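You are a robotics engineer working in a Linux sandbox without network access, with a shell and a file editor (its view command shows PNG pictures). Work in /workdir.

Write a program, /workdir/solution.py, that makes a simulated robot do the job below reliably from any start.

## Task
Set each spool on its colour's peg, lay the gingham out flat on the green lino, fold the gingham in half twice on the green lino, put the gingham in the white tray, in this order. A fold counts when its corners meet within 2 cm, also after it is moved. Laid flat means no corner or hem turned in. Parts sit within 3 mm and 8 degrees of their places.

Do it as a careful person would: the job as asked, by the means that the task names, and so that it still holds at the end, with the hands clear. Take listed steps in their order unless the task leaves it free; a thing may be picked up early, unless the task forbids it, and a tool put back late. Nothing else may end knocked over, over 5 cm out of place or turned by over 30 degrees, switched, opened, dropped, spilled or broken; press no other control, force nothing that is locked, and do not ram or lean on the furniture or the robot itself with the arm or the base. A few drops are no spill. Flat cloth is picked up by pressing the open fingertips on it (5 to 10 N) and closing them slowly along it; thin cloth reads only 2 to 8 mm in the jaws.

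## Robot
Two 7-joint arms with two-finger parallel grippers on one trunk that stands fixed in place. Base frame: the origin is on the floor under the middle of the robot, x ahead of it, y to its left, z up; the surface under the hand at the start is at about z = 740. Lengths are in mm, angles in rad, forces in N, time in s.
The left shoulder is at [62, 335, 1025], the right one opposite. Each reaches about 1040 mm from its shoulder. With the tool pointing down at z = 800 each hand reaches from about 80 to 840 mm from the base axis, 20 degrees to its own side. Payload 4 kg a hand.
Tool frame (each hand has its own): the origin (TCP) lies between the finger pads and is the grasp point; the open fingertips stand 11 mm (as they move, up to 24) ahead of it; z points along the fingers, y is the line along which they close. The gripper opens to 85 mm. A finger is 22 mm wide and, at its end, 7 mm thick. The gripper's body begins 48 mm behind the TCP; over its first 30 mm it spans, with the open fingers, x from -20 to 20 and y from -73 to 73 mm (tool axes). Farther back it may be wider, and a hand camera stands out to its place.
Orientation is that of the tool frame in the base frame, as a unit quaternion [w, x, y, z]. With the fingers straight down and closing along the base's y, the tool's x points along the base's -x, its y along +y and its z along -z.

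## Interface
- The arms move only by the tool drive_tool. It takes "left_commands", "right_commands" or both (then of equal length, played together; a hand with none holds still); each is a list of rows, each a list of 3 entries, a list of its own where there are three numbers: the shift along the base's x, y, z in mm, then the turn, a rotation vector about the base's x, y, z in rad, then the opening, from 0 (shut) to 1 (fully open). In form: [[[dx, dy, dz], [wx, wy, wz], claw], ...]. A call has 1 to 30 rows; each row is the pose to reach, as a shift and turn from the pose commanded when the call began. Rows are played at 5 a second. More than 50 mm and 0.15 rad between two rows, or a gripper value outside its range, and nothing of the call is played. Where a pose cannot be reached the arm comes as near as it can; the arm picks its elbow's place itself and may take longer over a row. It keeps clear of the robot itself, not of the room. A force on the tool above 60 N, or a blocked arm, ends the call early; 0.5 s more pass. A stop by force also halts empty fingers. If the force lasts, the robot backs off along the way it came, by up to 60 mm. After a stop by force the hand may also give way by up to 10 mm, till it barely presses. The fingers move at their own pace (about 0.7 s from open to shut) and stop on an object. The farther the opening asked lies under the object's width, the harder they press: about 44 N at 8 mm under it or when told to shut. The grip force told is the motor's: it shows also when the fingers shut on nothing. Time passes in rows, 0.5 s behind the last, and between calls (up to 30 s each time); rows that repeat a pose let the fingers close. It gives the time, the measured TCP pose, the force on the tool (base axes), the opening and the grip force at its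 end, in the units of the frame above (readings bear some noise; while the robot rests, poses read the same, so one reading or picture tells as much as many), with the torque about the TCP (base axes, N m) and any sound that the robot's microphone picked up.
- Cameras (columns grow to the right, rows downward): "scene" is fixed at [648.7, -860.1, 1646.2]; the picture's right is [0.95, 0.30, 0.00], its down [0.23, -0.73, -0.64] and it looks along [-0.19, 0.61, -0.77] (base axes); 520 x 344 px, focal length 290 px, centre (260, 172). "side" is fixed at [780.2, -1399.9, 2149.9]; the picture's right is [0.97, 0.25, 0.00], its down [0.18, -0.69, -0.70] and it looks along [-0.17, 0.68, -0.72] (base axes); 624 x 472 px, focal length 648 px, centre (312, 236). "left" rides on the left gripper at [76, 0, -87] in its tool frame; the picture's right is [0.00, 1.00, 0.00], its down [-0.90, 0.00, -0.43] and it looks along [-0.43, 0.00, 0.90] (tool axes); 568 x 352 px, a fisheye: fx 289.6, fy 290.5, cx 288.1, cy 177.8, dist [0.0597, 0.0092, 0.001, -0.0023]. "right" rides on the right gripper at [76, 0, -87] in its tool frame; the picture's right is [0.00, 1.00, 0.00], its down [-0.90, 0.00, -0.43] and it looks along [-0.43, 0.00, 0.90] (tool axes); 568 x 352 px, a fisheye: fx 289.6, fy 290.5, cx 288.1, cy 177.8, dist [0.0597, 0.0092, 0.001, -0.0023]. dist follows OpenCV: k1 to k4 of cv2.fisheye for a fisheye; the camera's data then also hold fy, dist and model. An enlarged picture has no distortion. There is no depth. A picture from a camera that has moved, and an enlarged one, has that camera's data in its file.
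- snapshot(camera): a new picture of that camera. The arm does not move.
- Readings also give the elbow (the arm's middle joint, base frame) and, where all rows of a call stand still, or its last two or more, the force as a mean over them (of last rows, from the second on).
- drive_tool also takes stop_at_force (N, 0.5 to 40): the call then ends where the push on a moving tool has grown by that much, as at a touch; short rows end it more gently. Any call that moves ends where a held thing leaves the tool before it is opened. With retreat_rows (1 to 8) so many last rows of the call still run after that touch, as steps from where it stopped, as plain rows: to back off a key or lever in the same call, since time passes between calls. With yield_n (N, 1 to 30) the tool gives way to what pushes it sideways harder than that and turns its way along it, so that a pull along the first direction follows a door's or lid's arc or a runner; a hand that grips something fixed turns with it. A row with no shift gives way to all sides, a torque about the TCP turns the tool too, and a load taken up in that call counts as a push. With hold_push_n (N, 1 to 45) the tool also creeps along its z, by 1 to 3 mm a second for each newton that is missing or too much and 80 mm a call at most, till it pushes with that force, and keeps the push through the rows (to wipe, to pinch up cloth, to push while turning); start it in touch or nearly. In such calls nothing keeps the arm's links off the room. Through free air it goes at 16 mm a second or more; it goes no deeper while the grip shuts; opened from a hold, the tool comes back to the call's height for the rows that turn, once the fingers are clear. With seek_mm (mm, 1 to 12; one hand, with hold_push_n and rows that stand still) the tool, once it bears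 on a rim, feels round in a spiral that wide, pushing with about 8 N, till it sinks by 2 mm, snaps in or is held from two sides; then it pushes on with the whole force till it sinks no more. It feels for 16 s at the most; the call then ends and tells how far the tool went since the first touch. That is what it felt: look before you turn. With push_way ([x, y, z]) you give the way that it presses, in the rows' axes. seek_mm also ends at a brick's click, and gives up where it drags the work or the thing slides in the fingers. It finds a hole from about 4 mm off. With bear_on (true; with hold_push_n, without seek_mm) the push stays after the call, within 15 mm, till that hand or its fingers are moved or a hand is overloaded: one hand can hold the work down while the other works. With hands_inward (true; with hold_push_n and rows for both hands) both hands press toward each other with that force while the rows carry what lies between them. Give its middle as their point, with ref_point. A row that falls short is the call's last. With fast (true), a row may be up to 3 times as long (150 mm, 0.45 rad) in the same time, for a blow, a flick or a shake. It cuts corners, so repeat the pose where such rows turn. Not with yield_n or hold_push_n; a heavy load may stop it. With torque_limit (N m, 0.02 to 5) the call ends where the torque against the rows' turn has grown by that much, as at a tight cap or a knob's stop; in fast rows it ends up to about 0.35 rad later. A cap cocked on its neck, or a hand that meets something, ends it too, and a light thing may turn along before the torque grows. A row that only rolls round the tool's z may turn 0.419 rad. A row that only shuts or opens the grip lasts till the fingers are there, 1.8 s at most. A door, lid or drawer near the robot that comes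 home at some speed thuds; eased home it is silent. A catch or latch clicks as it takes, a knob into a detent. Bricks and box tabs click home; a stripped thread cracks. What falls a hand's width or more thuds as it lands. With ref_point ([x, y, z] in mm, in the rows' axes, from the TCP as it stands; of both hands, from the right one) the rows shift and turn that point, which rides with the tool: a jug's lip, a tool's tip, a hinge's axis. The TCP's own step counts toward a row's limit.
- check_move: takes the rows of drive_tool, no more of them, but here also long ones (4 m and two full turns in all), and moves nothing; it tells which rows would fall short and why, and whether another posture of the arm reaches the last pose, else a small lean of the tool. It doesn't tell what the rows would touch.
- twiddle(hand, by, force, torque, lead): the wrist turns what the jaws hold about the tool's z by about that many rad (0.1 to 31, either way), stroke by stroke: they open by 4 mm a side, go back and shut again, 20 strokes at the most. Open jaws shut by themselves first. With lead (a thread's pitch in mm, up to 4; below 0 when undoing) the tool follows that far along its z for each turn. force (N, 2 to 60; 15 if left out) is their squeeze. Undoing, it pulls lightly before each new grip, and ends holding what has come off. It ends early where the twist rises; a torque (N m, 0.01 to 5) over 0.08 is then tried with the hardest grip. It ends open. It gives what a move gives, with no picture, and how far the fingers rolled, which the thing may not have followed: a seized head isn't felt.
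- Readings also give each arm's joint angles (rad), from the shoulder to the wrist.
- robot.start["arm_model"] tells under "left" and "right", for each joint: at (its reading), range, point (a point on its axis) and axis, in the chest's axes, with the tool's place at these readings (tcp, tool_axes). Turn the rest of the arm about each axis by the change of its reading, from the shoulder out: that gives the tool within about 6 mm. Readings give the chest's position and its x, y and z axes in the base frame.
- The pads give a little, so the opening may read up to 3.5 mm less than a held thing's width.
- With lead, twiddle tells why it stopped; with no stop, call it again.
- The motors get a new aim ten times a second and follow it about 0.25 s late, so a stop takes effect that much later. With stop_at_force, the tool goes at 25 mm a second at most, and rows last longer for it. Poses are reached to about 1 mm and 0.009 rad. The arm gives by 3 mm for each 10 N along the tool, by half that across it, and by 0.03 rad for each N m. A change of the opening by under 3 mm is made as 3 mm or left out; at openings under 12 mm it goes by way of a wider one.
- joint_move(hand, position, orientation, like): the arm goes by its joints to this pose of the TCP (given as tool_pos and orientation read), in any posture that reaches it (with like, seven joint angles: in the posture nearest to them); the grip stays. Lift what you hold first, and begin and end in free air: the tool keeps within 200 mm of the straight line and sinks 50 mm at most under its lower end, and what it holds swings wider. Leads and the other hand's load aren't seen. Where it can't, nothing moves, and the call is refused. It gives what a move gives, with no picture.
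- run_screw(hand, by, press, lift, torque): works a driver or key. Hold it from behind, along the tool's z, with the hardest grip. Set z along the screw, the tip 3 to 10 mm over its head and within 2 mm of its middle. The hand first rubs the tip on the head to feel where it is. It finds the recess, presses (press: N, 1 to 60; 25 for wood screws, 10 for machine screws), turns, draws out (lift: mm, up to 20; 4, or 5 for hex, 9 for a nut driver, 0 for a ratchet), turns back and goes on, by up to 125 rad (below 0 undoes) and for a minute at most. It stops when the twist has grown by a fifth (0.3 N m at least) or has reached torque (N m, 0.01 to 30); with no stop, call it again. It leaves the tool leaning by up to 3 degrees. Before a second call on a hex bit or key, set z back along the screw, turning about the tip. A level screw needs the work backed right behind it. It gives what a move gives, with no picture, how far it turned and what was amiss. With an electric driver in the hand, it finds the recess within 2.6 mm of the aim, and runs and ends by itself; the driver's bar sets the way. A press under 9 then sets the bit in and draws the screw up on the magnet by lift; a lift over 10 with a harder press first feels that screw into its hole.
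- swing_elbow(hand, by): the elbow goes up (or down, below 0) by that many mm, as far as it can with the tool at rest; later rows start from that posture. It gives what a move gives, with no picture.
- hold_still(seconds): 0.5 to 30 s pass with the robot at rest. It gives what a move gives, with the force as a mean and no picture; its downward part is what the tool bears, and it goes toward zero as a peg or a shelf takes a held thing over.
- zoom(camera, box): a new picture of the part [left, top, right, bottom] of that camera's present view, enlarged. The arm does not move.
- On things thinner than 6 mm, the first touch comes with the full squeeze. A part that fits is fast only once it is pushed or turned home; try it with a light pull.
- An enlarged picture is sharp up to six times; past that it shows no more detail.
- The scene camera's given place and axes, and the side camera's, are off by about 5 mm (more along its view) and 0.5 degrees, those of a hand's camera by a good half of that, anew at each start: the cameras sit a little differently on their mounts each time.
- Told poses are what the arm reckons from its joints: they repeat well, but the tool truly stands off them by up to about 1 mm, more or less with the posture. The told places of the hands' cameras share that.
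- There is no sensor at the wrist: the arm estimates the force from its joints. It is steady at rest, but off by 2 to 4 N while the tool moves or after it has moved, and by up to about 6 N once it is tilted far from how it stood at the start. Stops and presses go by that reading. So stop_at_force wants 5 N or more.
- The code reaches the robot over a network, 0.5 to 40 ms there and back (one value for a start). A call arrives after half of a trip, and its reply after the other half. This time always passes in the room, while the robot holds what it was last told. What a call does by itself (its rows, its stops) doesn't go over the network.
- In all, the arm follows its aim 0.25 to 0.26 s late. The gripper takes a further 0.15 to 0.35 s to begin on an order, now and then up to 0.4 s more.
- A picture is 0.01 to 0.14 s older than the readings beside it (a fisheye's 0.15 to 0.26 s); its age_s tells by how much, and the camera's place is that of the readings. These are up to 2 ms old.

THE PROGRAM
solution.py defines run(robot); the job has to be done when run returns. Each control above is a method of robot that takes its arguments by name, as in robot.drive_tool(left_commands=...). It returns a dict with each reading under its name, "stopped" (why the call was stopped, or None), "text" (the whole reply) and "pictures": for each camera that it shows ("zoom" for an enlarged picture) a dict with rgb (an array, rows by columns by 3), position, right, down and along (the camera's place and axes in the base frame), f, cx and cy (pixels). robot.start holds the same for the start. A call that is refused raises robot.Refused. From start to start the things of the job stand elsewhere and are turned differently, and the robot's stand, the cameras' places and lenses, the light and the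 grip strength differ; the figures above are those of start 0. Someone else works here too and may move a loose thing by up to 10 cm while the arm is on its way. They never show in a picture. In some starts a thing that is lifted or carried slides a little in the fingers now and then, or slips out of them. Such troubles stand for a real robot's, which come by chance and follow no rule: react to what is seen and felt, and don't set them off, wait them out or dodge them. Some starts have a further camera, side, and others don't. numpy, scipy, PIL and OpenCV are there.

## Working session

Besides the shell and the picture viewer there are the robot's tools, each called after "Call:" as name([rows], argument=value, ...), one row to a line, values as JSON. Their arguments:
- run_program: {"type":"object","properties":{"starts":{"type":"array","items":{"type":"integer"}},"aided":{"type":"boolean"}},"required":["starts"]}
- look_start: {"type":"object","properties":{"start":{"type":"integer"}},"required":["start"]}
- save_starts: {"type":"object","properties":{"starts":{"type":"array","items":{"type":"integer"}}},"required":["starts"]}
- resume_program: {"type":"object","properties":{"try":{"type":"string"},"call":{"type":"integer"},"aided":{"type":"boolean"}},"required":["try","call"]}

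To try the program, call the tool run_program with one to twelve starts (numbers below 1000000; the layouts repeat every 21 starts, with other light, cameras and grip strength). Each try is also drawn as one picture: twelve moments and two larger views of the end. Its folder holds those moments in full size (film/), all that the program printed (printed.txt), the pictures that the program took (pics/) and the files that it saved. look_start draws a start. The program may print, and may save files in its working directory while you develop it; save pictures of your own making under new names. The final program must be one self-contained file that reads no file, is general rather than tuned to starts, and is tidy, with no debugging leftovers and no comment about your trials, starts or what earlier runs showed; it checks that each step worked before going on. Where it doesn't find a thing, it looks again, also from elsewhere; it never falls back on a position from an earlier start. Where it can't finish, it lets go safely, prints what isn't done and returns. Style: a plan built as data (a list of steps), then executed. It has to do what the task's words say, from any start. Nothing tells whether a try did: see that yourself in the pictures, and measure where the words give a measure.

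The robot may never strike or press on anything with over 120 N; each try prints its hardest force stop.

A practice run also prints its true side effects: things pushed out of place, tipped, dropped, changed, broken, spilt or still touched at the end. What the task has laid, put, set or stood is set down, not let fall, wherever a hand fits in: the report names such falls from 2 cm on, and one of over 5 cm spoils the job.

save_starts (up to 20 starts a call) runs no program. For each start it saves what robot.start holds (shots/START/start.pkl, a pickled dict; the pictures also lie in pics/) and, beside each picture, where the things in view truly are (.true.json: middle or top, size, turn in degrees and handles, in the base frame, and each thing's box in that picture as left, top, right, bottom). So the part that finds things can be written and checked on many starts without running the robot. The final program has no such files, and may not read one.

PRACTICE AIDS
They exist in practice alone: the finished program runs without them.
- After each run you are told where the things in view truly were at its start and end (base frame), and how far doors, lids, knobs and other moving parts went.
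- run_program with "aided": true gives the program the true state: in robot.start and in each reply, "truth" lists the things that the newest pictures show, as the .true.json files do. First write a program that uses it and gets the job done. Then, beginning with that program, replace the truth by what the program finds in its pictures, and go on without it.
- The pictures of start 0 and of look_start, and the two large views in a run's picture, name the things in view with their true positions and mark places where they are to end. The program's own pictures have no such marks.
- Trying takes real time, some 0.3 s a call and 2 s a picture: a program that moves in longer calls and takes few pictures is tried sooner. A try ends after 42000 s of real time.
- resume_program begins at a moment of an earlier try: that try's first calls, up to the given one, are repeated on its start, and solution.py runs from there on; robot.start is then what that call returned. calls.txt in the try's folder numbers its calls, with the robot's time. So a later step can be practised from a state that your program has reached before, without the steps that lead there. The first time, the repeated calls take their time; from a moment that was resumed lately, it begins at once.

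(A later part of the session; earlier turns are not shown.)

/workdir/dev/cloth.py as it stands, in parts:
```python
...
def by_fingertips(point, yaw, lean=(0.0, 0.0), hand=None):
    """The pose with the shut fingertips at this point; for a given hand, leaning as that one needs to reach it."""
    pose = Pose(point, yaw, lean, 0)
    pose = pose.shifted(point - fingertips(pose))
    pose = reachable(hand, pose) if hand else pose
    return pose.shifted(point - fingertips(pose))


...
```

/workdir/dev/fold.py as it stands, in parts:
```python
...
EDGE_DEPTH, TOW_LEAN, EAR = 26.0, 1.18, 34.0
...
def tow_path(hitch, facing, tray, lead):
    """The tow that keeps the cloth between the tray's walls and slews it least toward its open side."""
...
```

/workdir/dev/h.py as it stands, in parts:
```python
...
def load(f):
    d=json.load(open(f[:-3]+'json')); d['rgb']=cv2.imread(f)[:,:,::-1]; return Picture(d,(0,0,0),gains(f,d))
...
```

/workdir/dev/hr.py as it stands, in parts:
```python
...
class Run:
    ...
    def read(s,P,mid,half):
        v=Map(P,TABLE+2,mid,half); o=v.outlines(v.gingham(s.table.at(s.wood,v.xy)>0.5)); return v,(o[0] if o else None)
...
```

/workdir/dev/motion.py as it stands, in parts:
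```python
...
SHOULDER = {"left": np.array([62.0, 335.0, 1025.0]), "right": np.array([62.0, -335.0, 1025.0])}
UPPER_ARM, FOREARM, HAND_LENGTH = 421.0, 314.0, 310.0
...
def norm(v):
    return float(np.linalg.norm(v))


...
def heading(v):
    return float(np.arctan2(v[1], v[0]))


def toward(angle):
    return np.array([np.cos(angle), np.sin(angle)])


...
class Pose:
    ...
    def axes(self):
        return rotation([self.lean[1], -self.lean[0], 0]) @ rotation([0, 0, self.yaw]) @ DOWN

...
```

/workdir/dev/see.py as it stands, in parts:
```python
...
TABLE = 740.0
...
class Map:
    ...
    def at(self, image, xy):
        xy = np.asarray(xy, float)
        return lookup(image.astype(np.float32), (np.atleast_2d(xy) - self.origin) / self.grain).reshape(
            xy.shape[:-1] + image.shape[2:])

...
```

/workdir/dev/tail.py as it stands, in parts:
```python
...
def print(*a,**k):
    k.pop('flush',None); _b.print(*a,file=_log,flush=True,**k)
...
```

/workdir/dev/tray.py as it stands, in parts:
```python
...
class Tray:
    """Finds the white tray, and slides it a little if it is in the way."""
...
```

View /workdir/view/m.png

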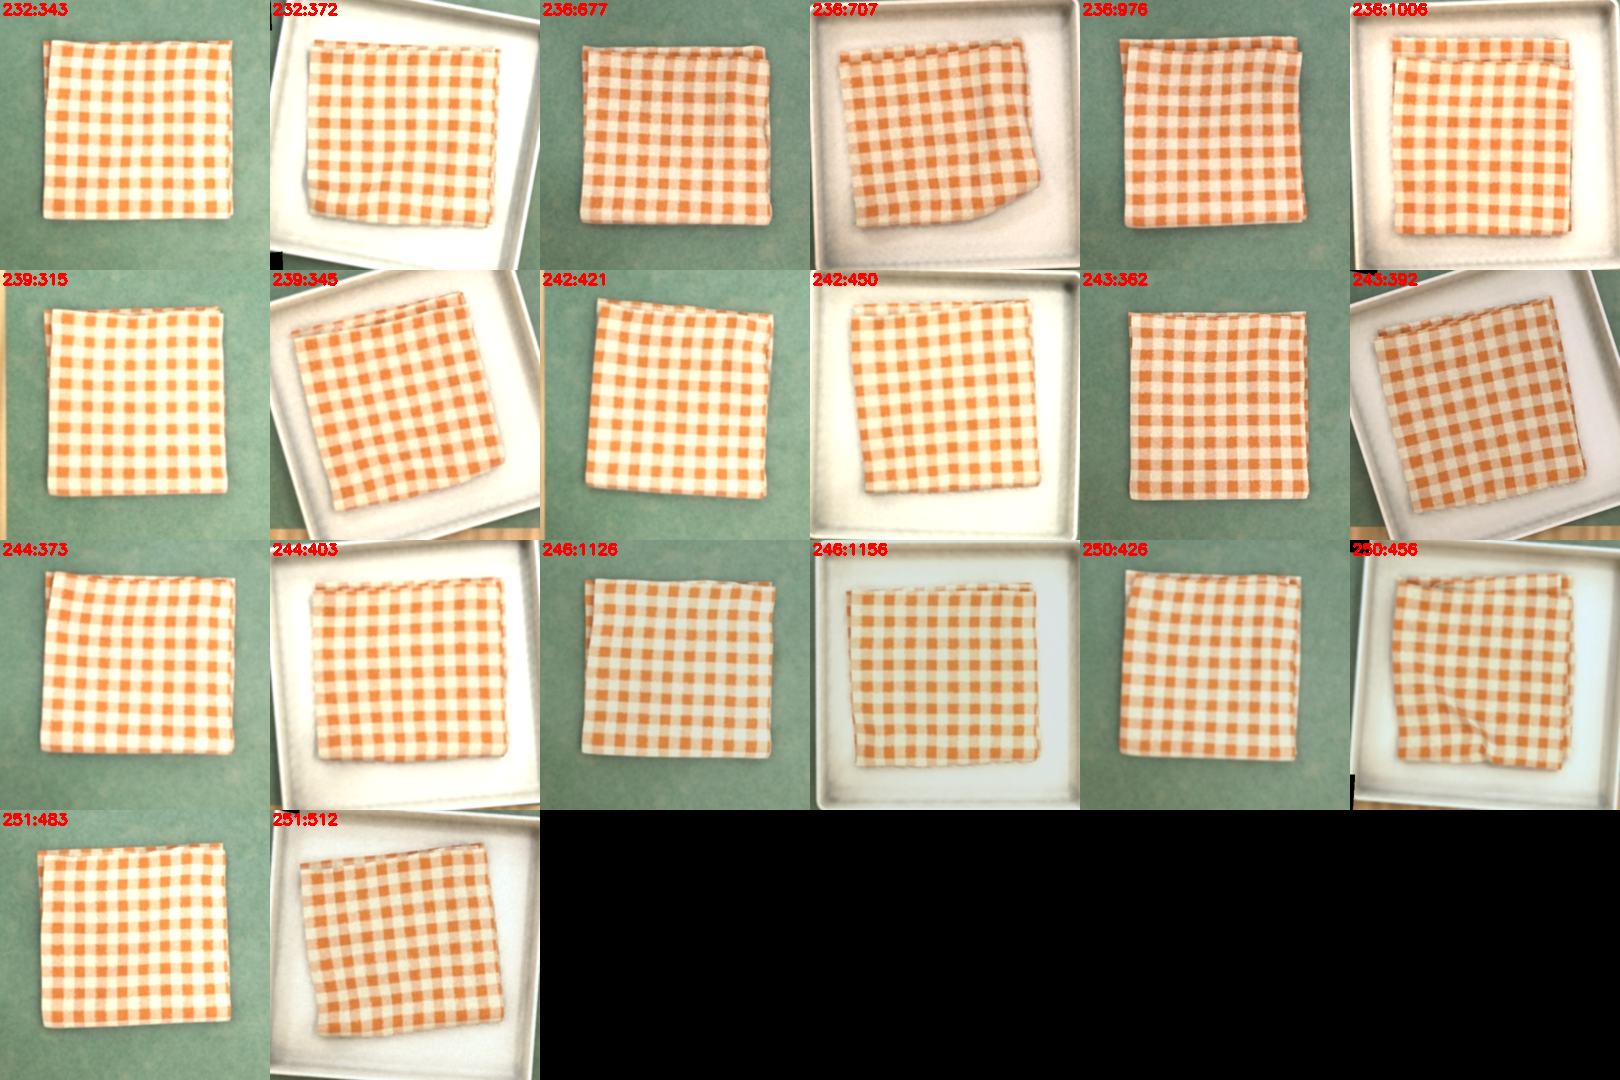

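```bash
cd /workdir && cat > dev/t22.py <<'E'
exec(open('/workdir/dev/h.py').read())
TR={}
for s in range(21):
    T=json.load(open(glob.glob(f'/workdir/shots/{s}/pics/*scene.true.json')[0])); T=T if isinstance(T,list) else T.get('things',T)
    t=[t for t in (T if isinstance(T,list) else T.values()) if t.get('name')=='fabric tray'][0]
    tr=Tray.__new__(Tray); tr.middle=np.array(t['top'][:2]); tr.way=toward(np.radians(t['yaw'])); TR[s]=tr
if __name__=='__main__':
  for s,tr in TR.items():
    out=[]
    for x,fa in ((440,-93),(452,-93),(462,-88)):
        h=np.array([x,max(tr.middle[1]+330,-80)]); P=tow_path(h,np.radians(fa),tr,61)
        to_go=np.linalg.norm(P[:,:2]-P[-1,:2],axis=1); le=np.interp(to_go,(0,70,250),(0.3,1,TOW_LEAN))
        d=[norm(q.p-HAND_LENGTH*q.axes[:,2]-SHOULDER['right']) for q in [by_fingertips(at((a,b),TABLE+58),f+1.5*np.pi,-l*toward(f)) for (a,b,f,_),l in zip(P,le)]]
        out.append(f'{min(d):.0f}@{np.argmin(d)} fac {np.degrees(P[:,2].min()):.0f}')
    print(s,tr.middle,round(np.degrees(heading(tr.way))),out)
E
python3 dev/t22.py
```

```text
0 [ 432. -390.] -80 ['356@6 fac -98', '305@5 fac -105', '355@8 fac -100']
1 [ 425. -282.] -101 ['371@26 fac -97', '372@26 fac -97', '371@27 fac -98']
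2 [ 474. -397.] -83 ['385@0 fac -92', '392@0 fac -93', '411@5 fac -92']
3 [ 403. -512.] -93 ['378@0 fac -95', '374@5 fac -98', '391@7 fac -98']
4 [ 360. -432.] -98 ['338@7 fac -103', '320@7 fac -105', '327@10 fac -106']
5 [ 417. -521.] -88 ['363@5 fac -97', '374@5 fac -99', '363@8 fac -100']
6 [ 441. -406.] -84 ['362@5 fac -97', '373@5 fac -97', '389@7 fac -97']
7 [ 437. -395.] -93 ['385@0 fac -92', '392@0 fac -93', '410@5 fac -93']
8 [ 476. -430.] -73 ['363@5 fac -97', '374@5 fac -97', '373@5 fac -97']
9 [ 415. -396.] -81 ['296@5 fac -105', '307@5 fac -105', '328@7 fac -104']
10 [ 446. -301.] -107 ['390@27 fac -100', '390@27 fac -101', '392@26 fac -99']
11 [ 445. -460.] -92 ['387@0 fac -92', '394@0 fac -93', '417@2 fac -92']
12 [ 441. -362.] -72 ['287@5 fac -105', '259@5 fac -110', '299@5 fac -105']
13 [ 412. -477.] -85 ['343@5 fac -100', '348@8 fac -102', '361@9 fac -102']
14 [ 392. -366.] -77 ['232@5 fac -112', '219@8 fac -115', '235@8 fac -113']
15 [ 429. -419.] -90 ['378@1 fac -94', '374@5 fac -97', '391@7 fac -97']
16 [ 423. -409.] -91 ['378@1 fac -94', '374@5 fac -97', '391@7 fac -98']
17 [ 503. -484.] -89 ['396@0 fac -91', '403@0 fac -91', '435@0 fac -87']
18 [ 385. -453.] -99 ['378@1 fac -99', '374@5 fac -99', '363@8 fac -100']
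19 [ 369. -353.] -94 ['286@7 fac -105', '297@7 fac -105', '298@10 fac -106']
20 [ 461. -389.] -94 ['389@0 fac -91', '396@0 fac -92', '432@0 fac -93']
```

```bash
cd /workdir; grep -h -E "hem held|hem landed" runs/244_*/log.txt | cut -c1-260 | head -30; cat dev/log.py dev/clog.py
```

```text
[438 t780] hem held [6, 7, 9, 11, 16, 17] l[346, -96, 897] w24.5 r[455, -117, 788] w3.6 [[534, 55, 755], [530, 50, 755], [536, 46, 755], [520, 49, 750]] 0.23
[441 t794] hem landed [6, 6, 7, 15, 17, 18] r[453, -485, 778] w4.1 [[487, -304, 761], [483, -307, 764], [490, -308, 764], [476, -316, 755]] 0.23
[462 t815] hem held [6, 7, 13, 14, 14, 16] l[336, -50, 896] w24.0 r[439, -74, 787] w6.5 [[517, 96, 749], [523, 92, 747], [523, 105, 741], [529, 104, 742]] 0.24
[465 t828] hem landed [4, 5, 6, 7, 9, 10] r[483, -468, 778] w5.9 [[530, -285, 750], [533, -287, 750], [534, -283, 745], [538, -281, 746]] 0.24
[343 t618] hem held [4, 5, 9, 11, 12, 12] l[336, -155, 896] w24.4 r[438, -176, 787] w4.8 [[517, -3, 748], [514, -3, 745], [519, 8, 745], [517, 5, 741]] 0.24
[346 t632] hem landed [3, 5, 8, 8, 9, 9] r[400, -586, 777] w4.8 [[493, -424, 752], [491, -425, 750], [496, -417, 749], [494, -419, 745]] 0.24
[470 t834] hem held [5, 6, 12, 13, 15, 15] l[333, -109, 896] w24.0 r[444, -127, 788] w3.5 [[521, 49, 744], [518, 34, 745], [523, 37, 746], [517, 48, 741]] 0.24
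[473 t848] hem landed [5, 5, 6, 8, 9, 9] r[351, -500, 779] w4.1 [[454, -350, 747], [450, -357, 749], [454, -355, 750], [450, -349, 745]] 0.23
[370 t627] hem held [3, 7, 12, 14, 14, 17] l[338, -91, 897] w24.0 r[442, -114, 787] w3.2 [[530, 56, 750], [525, 57, 745], [530, 68, 742], [528, 70, 741]] 0.24
[373 t641] hem landed [1, 6, 10, 10, 13, 14] r[447, -479, 778] w3.6 [[509, -303, 752], [504, -301, 749], [506, -292, 746], [505, -292, 745]] 0.24
[346 t589] hem held [3, 5, 7, 8, 8, 11] l[334, -130, 897] w24.5 r[434, -158, 788] w4.8 [[520, 15, 748], [524, 9, 746], [518, 17, 741], [520, 15, 743]] 0.23
[348 t601] hem landed [2, 4, 5, 5, 6, 7] r[430, -514, 778] w4.8 [[526, -349, 751], [529, -353, 750], [525, -350, 745], [526, -350, 747]] 0.23
[502 t845] hem held [4, 5, 5, 7, 8, 11] l[345, -91, 896] w24.5 r[452, -119, 788] w4.1 [[541, 46, 749], [534, 47, 741], [538, 49, 743], [537, 47, 748]] 0.23
[505 t859] hem landed [5, 5, 6, 30, 30, 34] r[496, -493, 779] w4.1 [[524, -315, 749], [493, -328, 745], [519, -314, 745], [519, -314, 750]] 0.23
[411 t739] hem held [4, 7, 9, 10, 13, 14] l[336, -91, 897] w24.3 r[436, -121, 788] w5.7 [[525, 48, 749], [529, 47, 749], [533, 57, 741], [531, 54, 750]] 0.24
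[414 t753] hem landed [3, 6, 7, 8, 12, 12] r[430, -490, 778] w5.7 [[468, -306, 754], [470, -304, 756], [474, -300, 745], [474, -301, 752]] 0.24
[365 t659] hem held [4, 5, 6, 8, 8, 9] l[343, -30, 897] w24.0 r[446, -50, 787] w4.0 [[526, 127, 748], [521, 129, 748], [525, 135, 745], [523, 132, 743]] 0.23
[368 t673] hem landed [3, 4, 5, 5, 6, 6] r[414, -410, 778] w4.0 [[542, -268, 752], [539, -265, 752], [543, -263, 749], [541, -264, 747]] 0.24
[458 t791] hem held [4, 5, 7, 7, 8, 8] l[347, -62, 897] w24.4 r[451, -76, 787] w3.6 [[522, 107, 745], [515, 108, 745], [518, 114, 743], [517, 111, 741]] 0.24
[461 t806] hem landed [5, 5, 5, 26, 29, 31] r[469, -454, 778] w4.0 [[480, -266, 748], [475, -266, 748], [477, -263, 745], [451, -276, 745]] 0.23
[354 t638] hem held [3, 5, 8, 12, 16, 18] l[351, -138, 897] w24.3 r[462, -157, 787] w4.0 [[537, 20, 742], [540, 13, 742], [538, 17, 741], [550, 9, 748]] 0.24
[356 t650] hem landed [2, 7, 8, 11, 13, 14] r[375, -518, 779] w4.4 [[491, -366, 746], [487, -373, 746], [486, -371, 745], [496, -378, 750]] 0.25

import time, pickle
np.set_printoptions(precision=1,suppress=True,linewidth=170)
TRUTH={}; LIMIT=[1e9]
class Spy:
    def __init__(self,robot): self.r=robot; self.start=robot.start; self.Refused=robot.Refused; self.n=0; self.keep(robot.start)
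    def keep(self,r):
        for t in r.get('truth') or []: TRUTH[t['name']]=t
        if 'clock' in r: TRUTH['clock']=r['clock']
        for h in HANDS:
            if h+'_elbow' in r and r[h+'_elbow'][2]<960: print(stamp(),'ELBOW',h,r[h+'_elbow'])
        return r
    def __getattr__(self,k):
        f=getattr(self.r,k)
        def g(**kw):
            if TRUTH.get('clock',0)>LIMIT[0]: raise SystemExit
            self.n+=1; TRUTH['call']=self.n; return self.keep(f(**kw))
        return g
def stamp(): return f"[{TRUTH.get('call',0)} t{TRUTH.get('clock',0):.0f}]"
def note(S,spool,grasp,room):
    T=[(norm(np.array(t['centre'][:2])-spool.xy),n,t) for n,t in TRUTH.items() if 'spool' in n]
    tr=''
    if T: _,n,t=min(T); tr=f"{n[:5]} T{t['tilt']} z{t['centre'][2]} err{spool.xy-t['centre'][:2]}"
    print(stamp(),'spool',spool.xy,None if spool.axis is None else round(np.degrees(heading(spool.axis))),tr,grasp.use,'yaw',round(grasp.pose.yaw,2),'lean',grasp.lean,'w',grasp.width,'room',round(room,1))
_move=Arms.move
def _m(self,paths,**kw):
    ok=_move(self,paths,**kw)
    if not ok and not ('stop_at_force' in kw and self.last['stopped'] and 'as much as' in self.last['stopped']):
        print(stamp(),'  NOT OK',{h:(np.round(p[-1].p),round(p[-1].yaw,2),np.round(p[-1].lean,2),np.round(self.pose(h).p),round(self.pose(h).yaw,2),self.last[h+'_joint angles']) for h,p in paths.items()},str(self.last['stopped'])[:160],[l[:200] for l in self.last['text'].split('\n') if not l.startswith(('left_','right_','chest','clock')) and 'joints allow' not in l][:2])
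    return ok
Arms.move=_m
FIT=[]
def note_fit(name,found,wrong):
    T=[t for n,t in TRUTH.items() if 'spool' in n and name in n]
    tr=f"true {T[0]['centre']} T{T[0]['tilt']}" if T else ''
    print(stamp(),'  fit',name,'OK' if found else 'no',[round(100*float(v)) for v in FIT[:4]],'tilt',round(np.degrees(np.arccos(abs(np.sin(FIT[8]))))),'err',np.array(FIT[4:7])-(T[0]['centre'] if T else 0),tr,wrong or '')

def gtruth():
    g=TRUTH.get('gingham')
    return (np.round(g['own_corners']).astype(int).tolist(),g['lies_open']) if g else None
SHOWN=[0]; CUR={}
def show(view,outline,corners,tag=''):
    im=np.ascontiguousarray(view.rgb[:,:,::-1].clip(0,255).astype(np.uint8)); px=lambda p:tuple(np.round((np.array(p[:2])-view.origin)/view.grain).astype(int).tolist())
    cv2.polylines(im,[np.round((outline-view.origin)/view.grain).astype(np.int32)],True,(255,0,0),1)
    g=gtruth()
    for t in g[0] if g else []: cv2.circle(im,px(t),6,(255,0,255),2)
    im=np.ascontiguousarray(im[::-1])
    for c in corners:
        if c.quality>0.04:
            x,y=px(c.xy-24*unit(c.hems[0].along+c.hems[1].along)); cv2.putText(im,'%d'%(100*c.quality),(x-12,len(im)-y+6),0,0.75,(0,255,255),2)
    SHOWN[0]+=1; big=len(im)>280
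    cv2.imwrite(f"{'v' if big else 'c'}{TRUTH.get('call',0):03d}.jpg",im)
    print(stamp(),'see' if big else ' close',[(np.round(c.xy).astype(int).tolist(),round(float(c.quality),2))+((round(min(norm(c.xy-t[:2]) for t in g[0])),) if g else ()) for c in corners[:4 if big else 1] if c.quality>0.04],g[1] if g and big else '')
def state(tag):
    r=CUR['B'].arms.last; i=lambda v:np.round(v).astype(int).tolist()
    print(stamp(),tag,*[f"{h[0]}{i(r[h+'_tool_pos'])} w{r[h+'_gripper_width']}" for h in HANDS if CUR['B'].arms.asked[h]<30],*(gtruth() or ()))
FINE=[0]
def ENOUGH(): return FINE[0]>=0
def begin(robot,limit):
    LIMIT[0]=limit; B=CUR['B']=Bench(Spy(robot)); return B
```

```bash
cd /workdir && grep -n "board" dev/spools.py dev/see.py | cut -c1-200; python3 - <<'E'
import json,glob
for s in (15,0):
    T=json.load(open(glob.glob(f'/workdir/shots/{s}/pics/*scene.true.json')[0])); T=T if isinstance(T,list) else T.get('things',T)
    for t in T:
        if 'spool' not in t['name'] or 'stand' in t['name']: print({k:v for k,v in t.items() if k!='box'})
E
grep -n "def find_stand" -A32 dev/spools.py; grep -n "class Map" -A75 dev/see.py; cat dev/vm.py dev/t20.py
```

```text
dev/spools.py:28:        self.hand, self.row, self.board = "left", None, None
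dev/spools.py:56:            if self.board is None:
dev/spools.py:59:                self.board = self.stand + side * 40 * across(self.way)
dev/spools.py:66:        front, hand = unit(self.board - self.stand), self.hand
dev/spools.py:78:            if spool and spool.z > (BOARD_TOP if norm(self.off_board(spool.xy)) < 25 else TABLE) + SPOOL_RADIUS + 4:
dev/spools.py:81:    def off_board(self, xy):
dev/spools.py:82:        """The shortest way from the board to this place."""
dev/spools.py:84:        local = axes @ (xy - self.board)
dev/spools.py:96:        """Yields the loose spools, near the board first and then all over the lino."""
dev/spools.py:97:        front, seen = unit(self.board - self.stand), []
dev/spools.py:98:        places = [self.board + x * self.way + 45 * front for x in (-110, 110)]
dev/spools.py:99:        wider = [p for p in self.board + lattice(np.arange(-300, 601, 200), np.arange(-650, 201, 200))
dev/spools.py:101:        for xy in places + sorted(wider, key=lambda p: norm(p - self.board)):
dev/spools.py:125:        board, cloth = view.box(self.board, self.way, 155, 80), view.gingham()
dev/spools.py:126:        things = view.grown(view.grown(~view.lino & ~view.grown(board, 8) & ~view.grown(cloth, 5), -2), 2)
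dev/spools.py:129:        levels = {BOARD_TOP + 1: board, STAND_TOP + 1: view.box(self.stand, self.way, 148, 28),
dev/spools.py:136:        off = self.off_board(spool.xy)
dev/spools.py:206:        floor = BOARD_TOP if norm(self.off_board(place)) < 7 else TABLE
{'name': 'gingham', 'centre': [710.0, 228.0, 761.0], 'corners': [[602.0, 188.0, 758.0], [756.0, 101.0, 754.0], [765.0, 292.0, 763.0], [600.0, 324.0, 741.0]], 'top_z': 814.0, 'own_corners': [[735.0, 204.0, 743.0], [756.0, 101.0, 754.0], [756.0, 136.0, 777.0], [617.0, 301.0, 741.0]], 'lies_open': 0.26}
{'name': 'green lino', 'top': [540.0, -85.0, 740.0], 'size': [950.0, 580.0], 'yaw': -90.0}
{'name': 'fabric tray', 'top': [429.0, -419.0, 744.0], 'size': [252.0, 252.0], 'yaw': -90.0}
{'name': 'thread stand', 'centre': [443.0, 295.0, 772.0], 'size': [56.0, 296.0, 48.0], 'yaw': -90.0, 'tilt': 0, 'foot_top_z': [748.0, 796.0]}
{'name': 'thread board', 'centre': [443.0, 255.0, 744.0], 'size': [160.0, 310.0, 8.0], 'yaw': -90.0, 'tilt': 0, 'foot_top_z': [740.0, 748.0]}
{'name': 'white tray', 'centre': [429.0, -419.0, 755.0], 'size': [260.0, 260.0, 30.0], 'yaw': -90.0, 'tilt': 0, 'foot_top_z': [740.0, 770.0]}
{'name': 'yellow painting t-shirt', 'centre': [716.0, -410.0, 775.0], 'corners': [[614.0, -347.0, 747.0], [678.0, -495.0, 750.0], [825.0, -478.0, 744.0], [744.0, -310.0, 746.0]], 'top_z': 868.0, 'own_corners': [[797.0, -415.0, 742.0], [721.0, -433.0, 741.0], [700.0, -312.0, 741.0], [777.0, -483.0, 743.0]], 'lies_open': 0.17, 'neck': [624.0, -357.0, 742.0]}
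{'name': 'gingham', 'centre': [723.0, 247.0, 761.0], 'corners': [[607.0, 245.0, 742.0], [740.0, 115.0, 752.0], [805.0, 255.0, 756.0], [651.0, 370.0, 746.0]], 'top_z': 814.0, 'own_corners': [[741.0, 226.0, 743.0], [740.0, 115.0, 752.0], [776.0, 162.0, 754.0], [647.0, 346.0, 741.0]], 'lies_open': 0.26}
{'name': 'green lino', 'top': [540.0, -85.0, 740.0], 'size': [950.0, 580.0], 'yaw': -90.0}
{'name': 'fabric tray', 'top': [432.0, -390.0, 744.0], 'size': [252.0, 252.0], 'yaw': -80.0}
{'name': 'thread stand', 'centre': [443.0, 295.0, 772.0], 'size': [56.0, 296.0, 48.0], 'yaw': -90.0, 'tilt': 0, 'foot_top_z': [748.0, 796.0]}
{'name': 'thread board', 'centre': [443.0, 255.0, 744.0], 'size': [160.0, 310.0, 8.0], 'yaw': -90.0, 'tilt': 0, 'foot_top_z': [740.0, 748.0]}
41:    def find_stand(self):
42-        """Finds the pegs and notes which of them bear a spool."""
43-        bench = self.bench
44-        rough = self.row or find_pegs(Map(bench.overview, STAND_TOP, (540, -85), np.array([400, 640]), 2.0))
45-        places = [(x, y) for y in (300, 100, -100) for x in (440, 640)]
46-        for xy in ([rough[2][1]] if rough else []) + places:
47-            row = self.look_for_pegs(xy)
48-            if row and norm(row[2][1] - xy) > 40:
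49-                row = self.look_for_pegs(row[2][1])
50-            names = [name for name, _ in self.row or row or []]
51-            if not row or set(names) != set(COLOURS):
52-                continue
53-            self.row = [(name, p) for name, (_, p) in zip(names, row)]
54-            self.done = {name for name, (bare, _) in zip(names, row) if not bare}
55-            self.pegs, self.stand, self.way = dict(self.row), row[2][1], unit(row[-1][1] - row[0][1])
56-            if self.board is None:
57-                view, beside = bench.table, np.array(list(self.pegs.values()))
58-                side = min((1, -1), key=lambda s: view.at(view.lino, beside + s * 75 * across(self.way)).mean())
59-                self.board = self.stand + side * 40 * across(self.way)
60-            return
61-        raise Trouble("the pegs are not in sight")
62-
63-    def inspect(self):
64-        """Looks at the stand from three sides, for spools on wrong pegs and for those that lie on it or lean on things."""
65-        self.find_stand()
66-        front, hand = unit(self.board - self.stand), self.hand
67-        sides = [self.bench.look(hand, self.stand, 330, np.pi / 2, WIDE, side * self.way - 0.4 * front) for side in (-0.3, 0.3)]
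68-        wrong = {name for name in self.done - self.doubted
69-                 if all(thread_colour(picture, at(self.pegs[name], STAND_TOP), 0.42) != name for picture in sides)}
70-        self.done, self.doubted = self.done - wrong, self.doubted | wrong
71-        tops, seated = Map([self.from_above], STAND_TOP + SPOOL_LENGTH, self.stand, 200), [self.pegs[name] for name in self.done]
72-        self.strays = [Spool(hole, None, STAND_TOP + SPOOL_LENGTH / 2) for hole in find_holes(tops)
73-                       if tops.at(tops.box(self.stand, self.way, 150, 30), hole) > 0.5 and not is_near(hole, seated, 10)]
94:class Map:
95-    """Pictures laid onto a level plane; each place shows the picture that was taken nearest to it."""
96-
97-    def __init__(self, pictures, z, middle, half, grain=1.0):
98-        self.z, self.grain, self.origin = z, grain, np.array(middle[:2], float) - half
99-        xs, ys = (self.origin[i] + np.arange(0, 2 * np.broadcast_to(half, 2)[i], grain) for i in (0, 1))
100-        self.xy = np.stack(np.meshgrid(xs, ys), -1)
101-        points = np.dstack([self.xy, np.full(self.xy.shape[:2], z)])
102-        self.rgb, best = np.zeros(points.shape, np.float32), np.full(points.shape[:2], np.inf)
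103-        ground = np.ones_like(self.rgb)
104-        for picture in pictures:
105-            rgb, seen = picture.sample(points)
106-            far = np.linalg.norm(points - picture.eye, axis=-1)
107-            better = seen & (far < best)
108-            self.rgb[better], best[better] = rgb[better], far[better]
109-            ground[better] = lino_colour(rgb[seen][::7], picture.rgb[::5, ::5].reshape(-1, 3))
110-        self.seen = np.isfinite(best)
111-        self.rgb = blur(self.rgb, 0.7) + 1
112-        self.hue, self.saturation, _ = cv2.split(cv2.cvtColor(self.rgb, cv2.COLOR_RGB2HSV))
113-        self.ground = blur(ground, 0.7) + 1
114-        tint = np.log(self.rgb / self.ground)
115-        self.shade = np.exp(tint[..., 1])
116-        glare = (self.rgb[..., 0] > 248) | ((self.rgb[..., 0] > 215) & (self.shade > 1.26))
117-        self.warmth = np.maximum(tint[..., 0] - tint[..., 1], np.where(glare, 0.2, -np.inf)).astype(np.float32)
118-        self.lino = self.seen & self.hued(65, 195, 0.05) & (self.warmth < 0.11) & (self.shade > 0.3)
119-
120-    def hued(self, low, high, saturation):
121-        return ((self.hue - low) % 360 < (high - low) % 360) & (self.saturation > saturation)
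122-
123-    def colour(self, name):
124-        """Where the map shows this colour of thread or disc."""
125-        return self.seen & {
126-            "red": self.hued(335, 14, 0.35),
127-            "green": self.hued(95, 165, 0.3) & (self.warmth < -0.17),
128-            "blue": self.hued(200, 250, 0.35),
129-            "yellow": self.hued(39, 72, 0.4),
130-            "black": (self.saturation < 0.25) & (self.shade < 0.72) & (self.warmth > 0.08),
131-        }[name]
132-
133-    def at(self, image, xy):
134-        xy = np.asarray(xy, float)
135-        return lookup(image.astype(np.float32), (np.atleast_2d(xy) - self.origin) / self.grain).reshape(
136-            xy.shape[:-1] + image.shape[2:])
137-
138-    def distance(self, mask):
139-        """How far each place is from the mask."""
140-        return np.minimum(cv2.distanceTransform((~mask).astype(np.uint8), cv2.DIST_L2, 5), 1e4) * self.grain
141-
142-    def grown(self, mask, by):
143-        return self.distance(mask) <= by if by > 0 else self.distance(~mask) > -by
144-
145-    def box(self, middle, way, half_length, half_width):
146-        offset = self.xy - middle
147-        return (abs(offset @ way) <= half_length) & (abs(offset @ across(way)) <= half_width)
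148-
149-    def spot(self, middle, radius):
150-        return np.linalg.norm(self.xy - middle, axis=-1) <= radius
151-
152-    def outlines(self, mask):
153-        """The outline of each patch in the mask, the largest first."""
154-        found, _ = cv2.findContours(mask.astype(np.uint8), cv2.RETR_EXTERNAL, cv2.CHAIN_APPROX_NONE)
155-        return [self.origin + c[:, 0] * self.grain for c in sorted(found, key=cv2.contourArea, reverse=True)]
156-
157-    def filled(self, outline):
158-        mask = np.zeros(self.seen.shape, np.uint8)
159-        cv2.fillPoly(mask, [np.round((outline - self.origin) / self.grain).astype(np.int32)], 1)
160-        return mask > 0
161-
162-    def gingham(self, wood=False):
163-        """Where the map shows cloth with orange and pale checks; where wood is known to lie, only well inside the checks."""
164-        warm = self.seen & (self.warmth > 0.11) & (self.shade > 0.35)
165-        orange = warm & self.hued(8, 36, 0.2) & (self.saturation > blur(self.saturation, 9 / self.grain) + 0.12)
166-        pale = warm & (self.shade > 0.9) & (self.saturation < blur(self.saturation, 9 / self.grain) - 0.08)
167-        checked = np.minimum(blur(orange, 12 / self.grain), blur(pale, 12 / self.grain)) > 0.07
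168-        core = self.grown(self.grown(checked & warm, -14), 14)
169-        cloth = warm & self.grown(core, 14) & (self.grown(core, -10) | np.logical_not(wood))
# usage: vm.py size cols run:lo-hi[:kinds]  top views of a tidy run; kinds: b both hands, s single high, c close
exec(open('/workdir/dev/h.py').read())
size,cols=int(sys.argv[1]),int(sys.argv[2]); T=[]
for a in sys.argv[3:]:
    run,cs,*k=a.split(':'); k=k[0] if k else 'b'; run=os.path.basename(glob.glob('/workdir/runs/'+run)[0]); Z=zooms(run); lo,hi=map(int,cs.split('-'))
    t={int(l.split()[0]):l.split()[1].split('.')[0] for l in open(f'/workdir/runs/{run}/calls.txt')}
    pos={n:np.array(json.load(open(f[:-3]+'json'))['position']) for n,f in Z.items()}
    both=lambda n: n in Z and n-2 in Z and norm(pos[n]-pos[n-2])>100 and pos[n][2]>1100
    for n in Z:
        if not lo<=n<=hi or both(n+2): continue
        kind='b' if both(n) else 's' if pos[n][2]>1090 else 'c'
        if kind not in k: continue
        P=[load(Z[m]) for m in ((n-2,n) if kind=='b' else (n,))]
        T.append(pic(Map(P,TABLE+2,np.mean([aim(p) for p in P],0),{'b':330,'s':300,'c':130}[kind]),size,f'{run[9:]}:{n} t{t[n]}'))
grid(T,cols); print(len(T))
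exec(open('/workdir/dev/hr.py').read())
R=Run(sys.argv[1]); lo,hi=map(int,sys.argv[2].split('-')); T=[]; print(R.off)
for i,n in enumerate(R.inspects):
    if not lo<=n<=hi: continue
    v,o=R.inspect(n)
    if o is None: continue
    S=Sheet(o)
    if not S.is_open(): continue
    ears=[]
    nxt=R.inspects[i+1] if i+1<len(R.inspects) else n
    for k in R.Z:
        if n<k<nxt-2 and abs(R.J[k]['position'][2]-1040)<45 and R.J[k]['f']<400:
            p=R.pic(k,'left'); idx=np.argmin(np.linalg.norm(S.corners-aim(p),axis=1)); hand='left' if S.corners[idx,1]>S.middle[1] else 'right'
            corner,ahead,_,behind=np.roll(S.corners,-idx,0); ways=[unit(ahead-corner),unit(behind-corner)]
            vv,oo=R.read([R.pic(k,hand)],corner+70*unit(sum(ways)),115); e=Ear(oo,corner,ways); ears.append(f'{k}:{idx}:{e.cut:.1f}')
            T.append(pic(vv,230,f'{k} {e.cut:.1f}',[oo]))
    print(n,R.t[n],'FLAT' if S.is_flat() else '    ',S.sides.round(),'flaw %.1f skew %.1f area %.3f x %.0f'%(S.flaw,np.ptp(np.linalg.norm(S.corners[:2]-S.corners[2:],axis=1)),S.area/SIDE**2,S.corners[:,0].min()),*ears)
if T: grid(T[:35],7)
```

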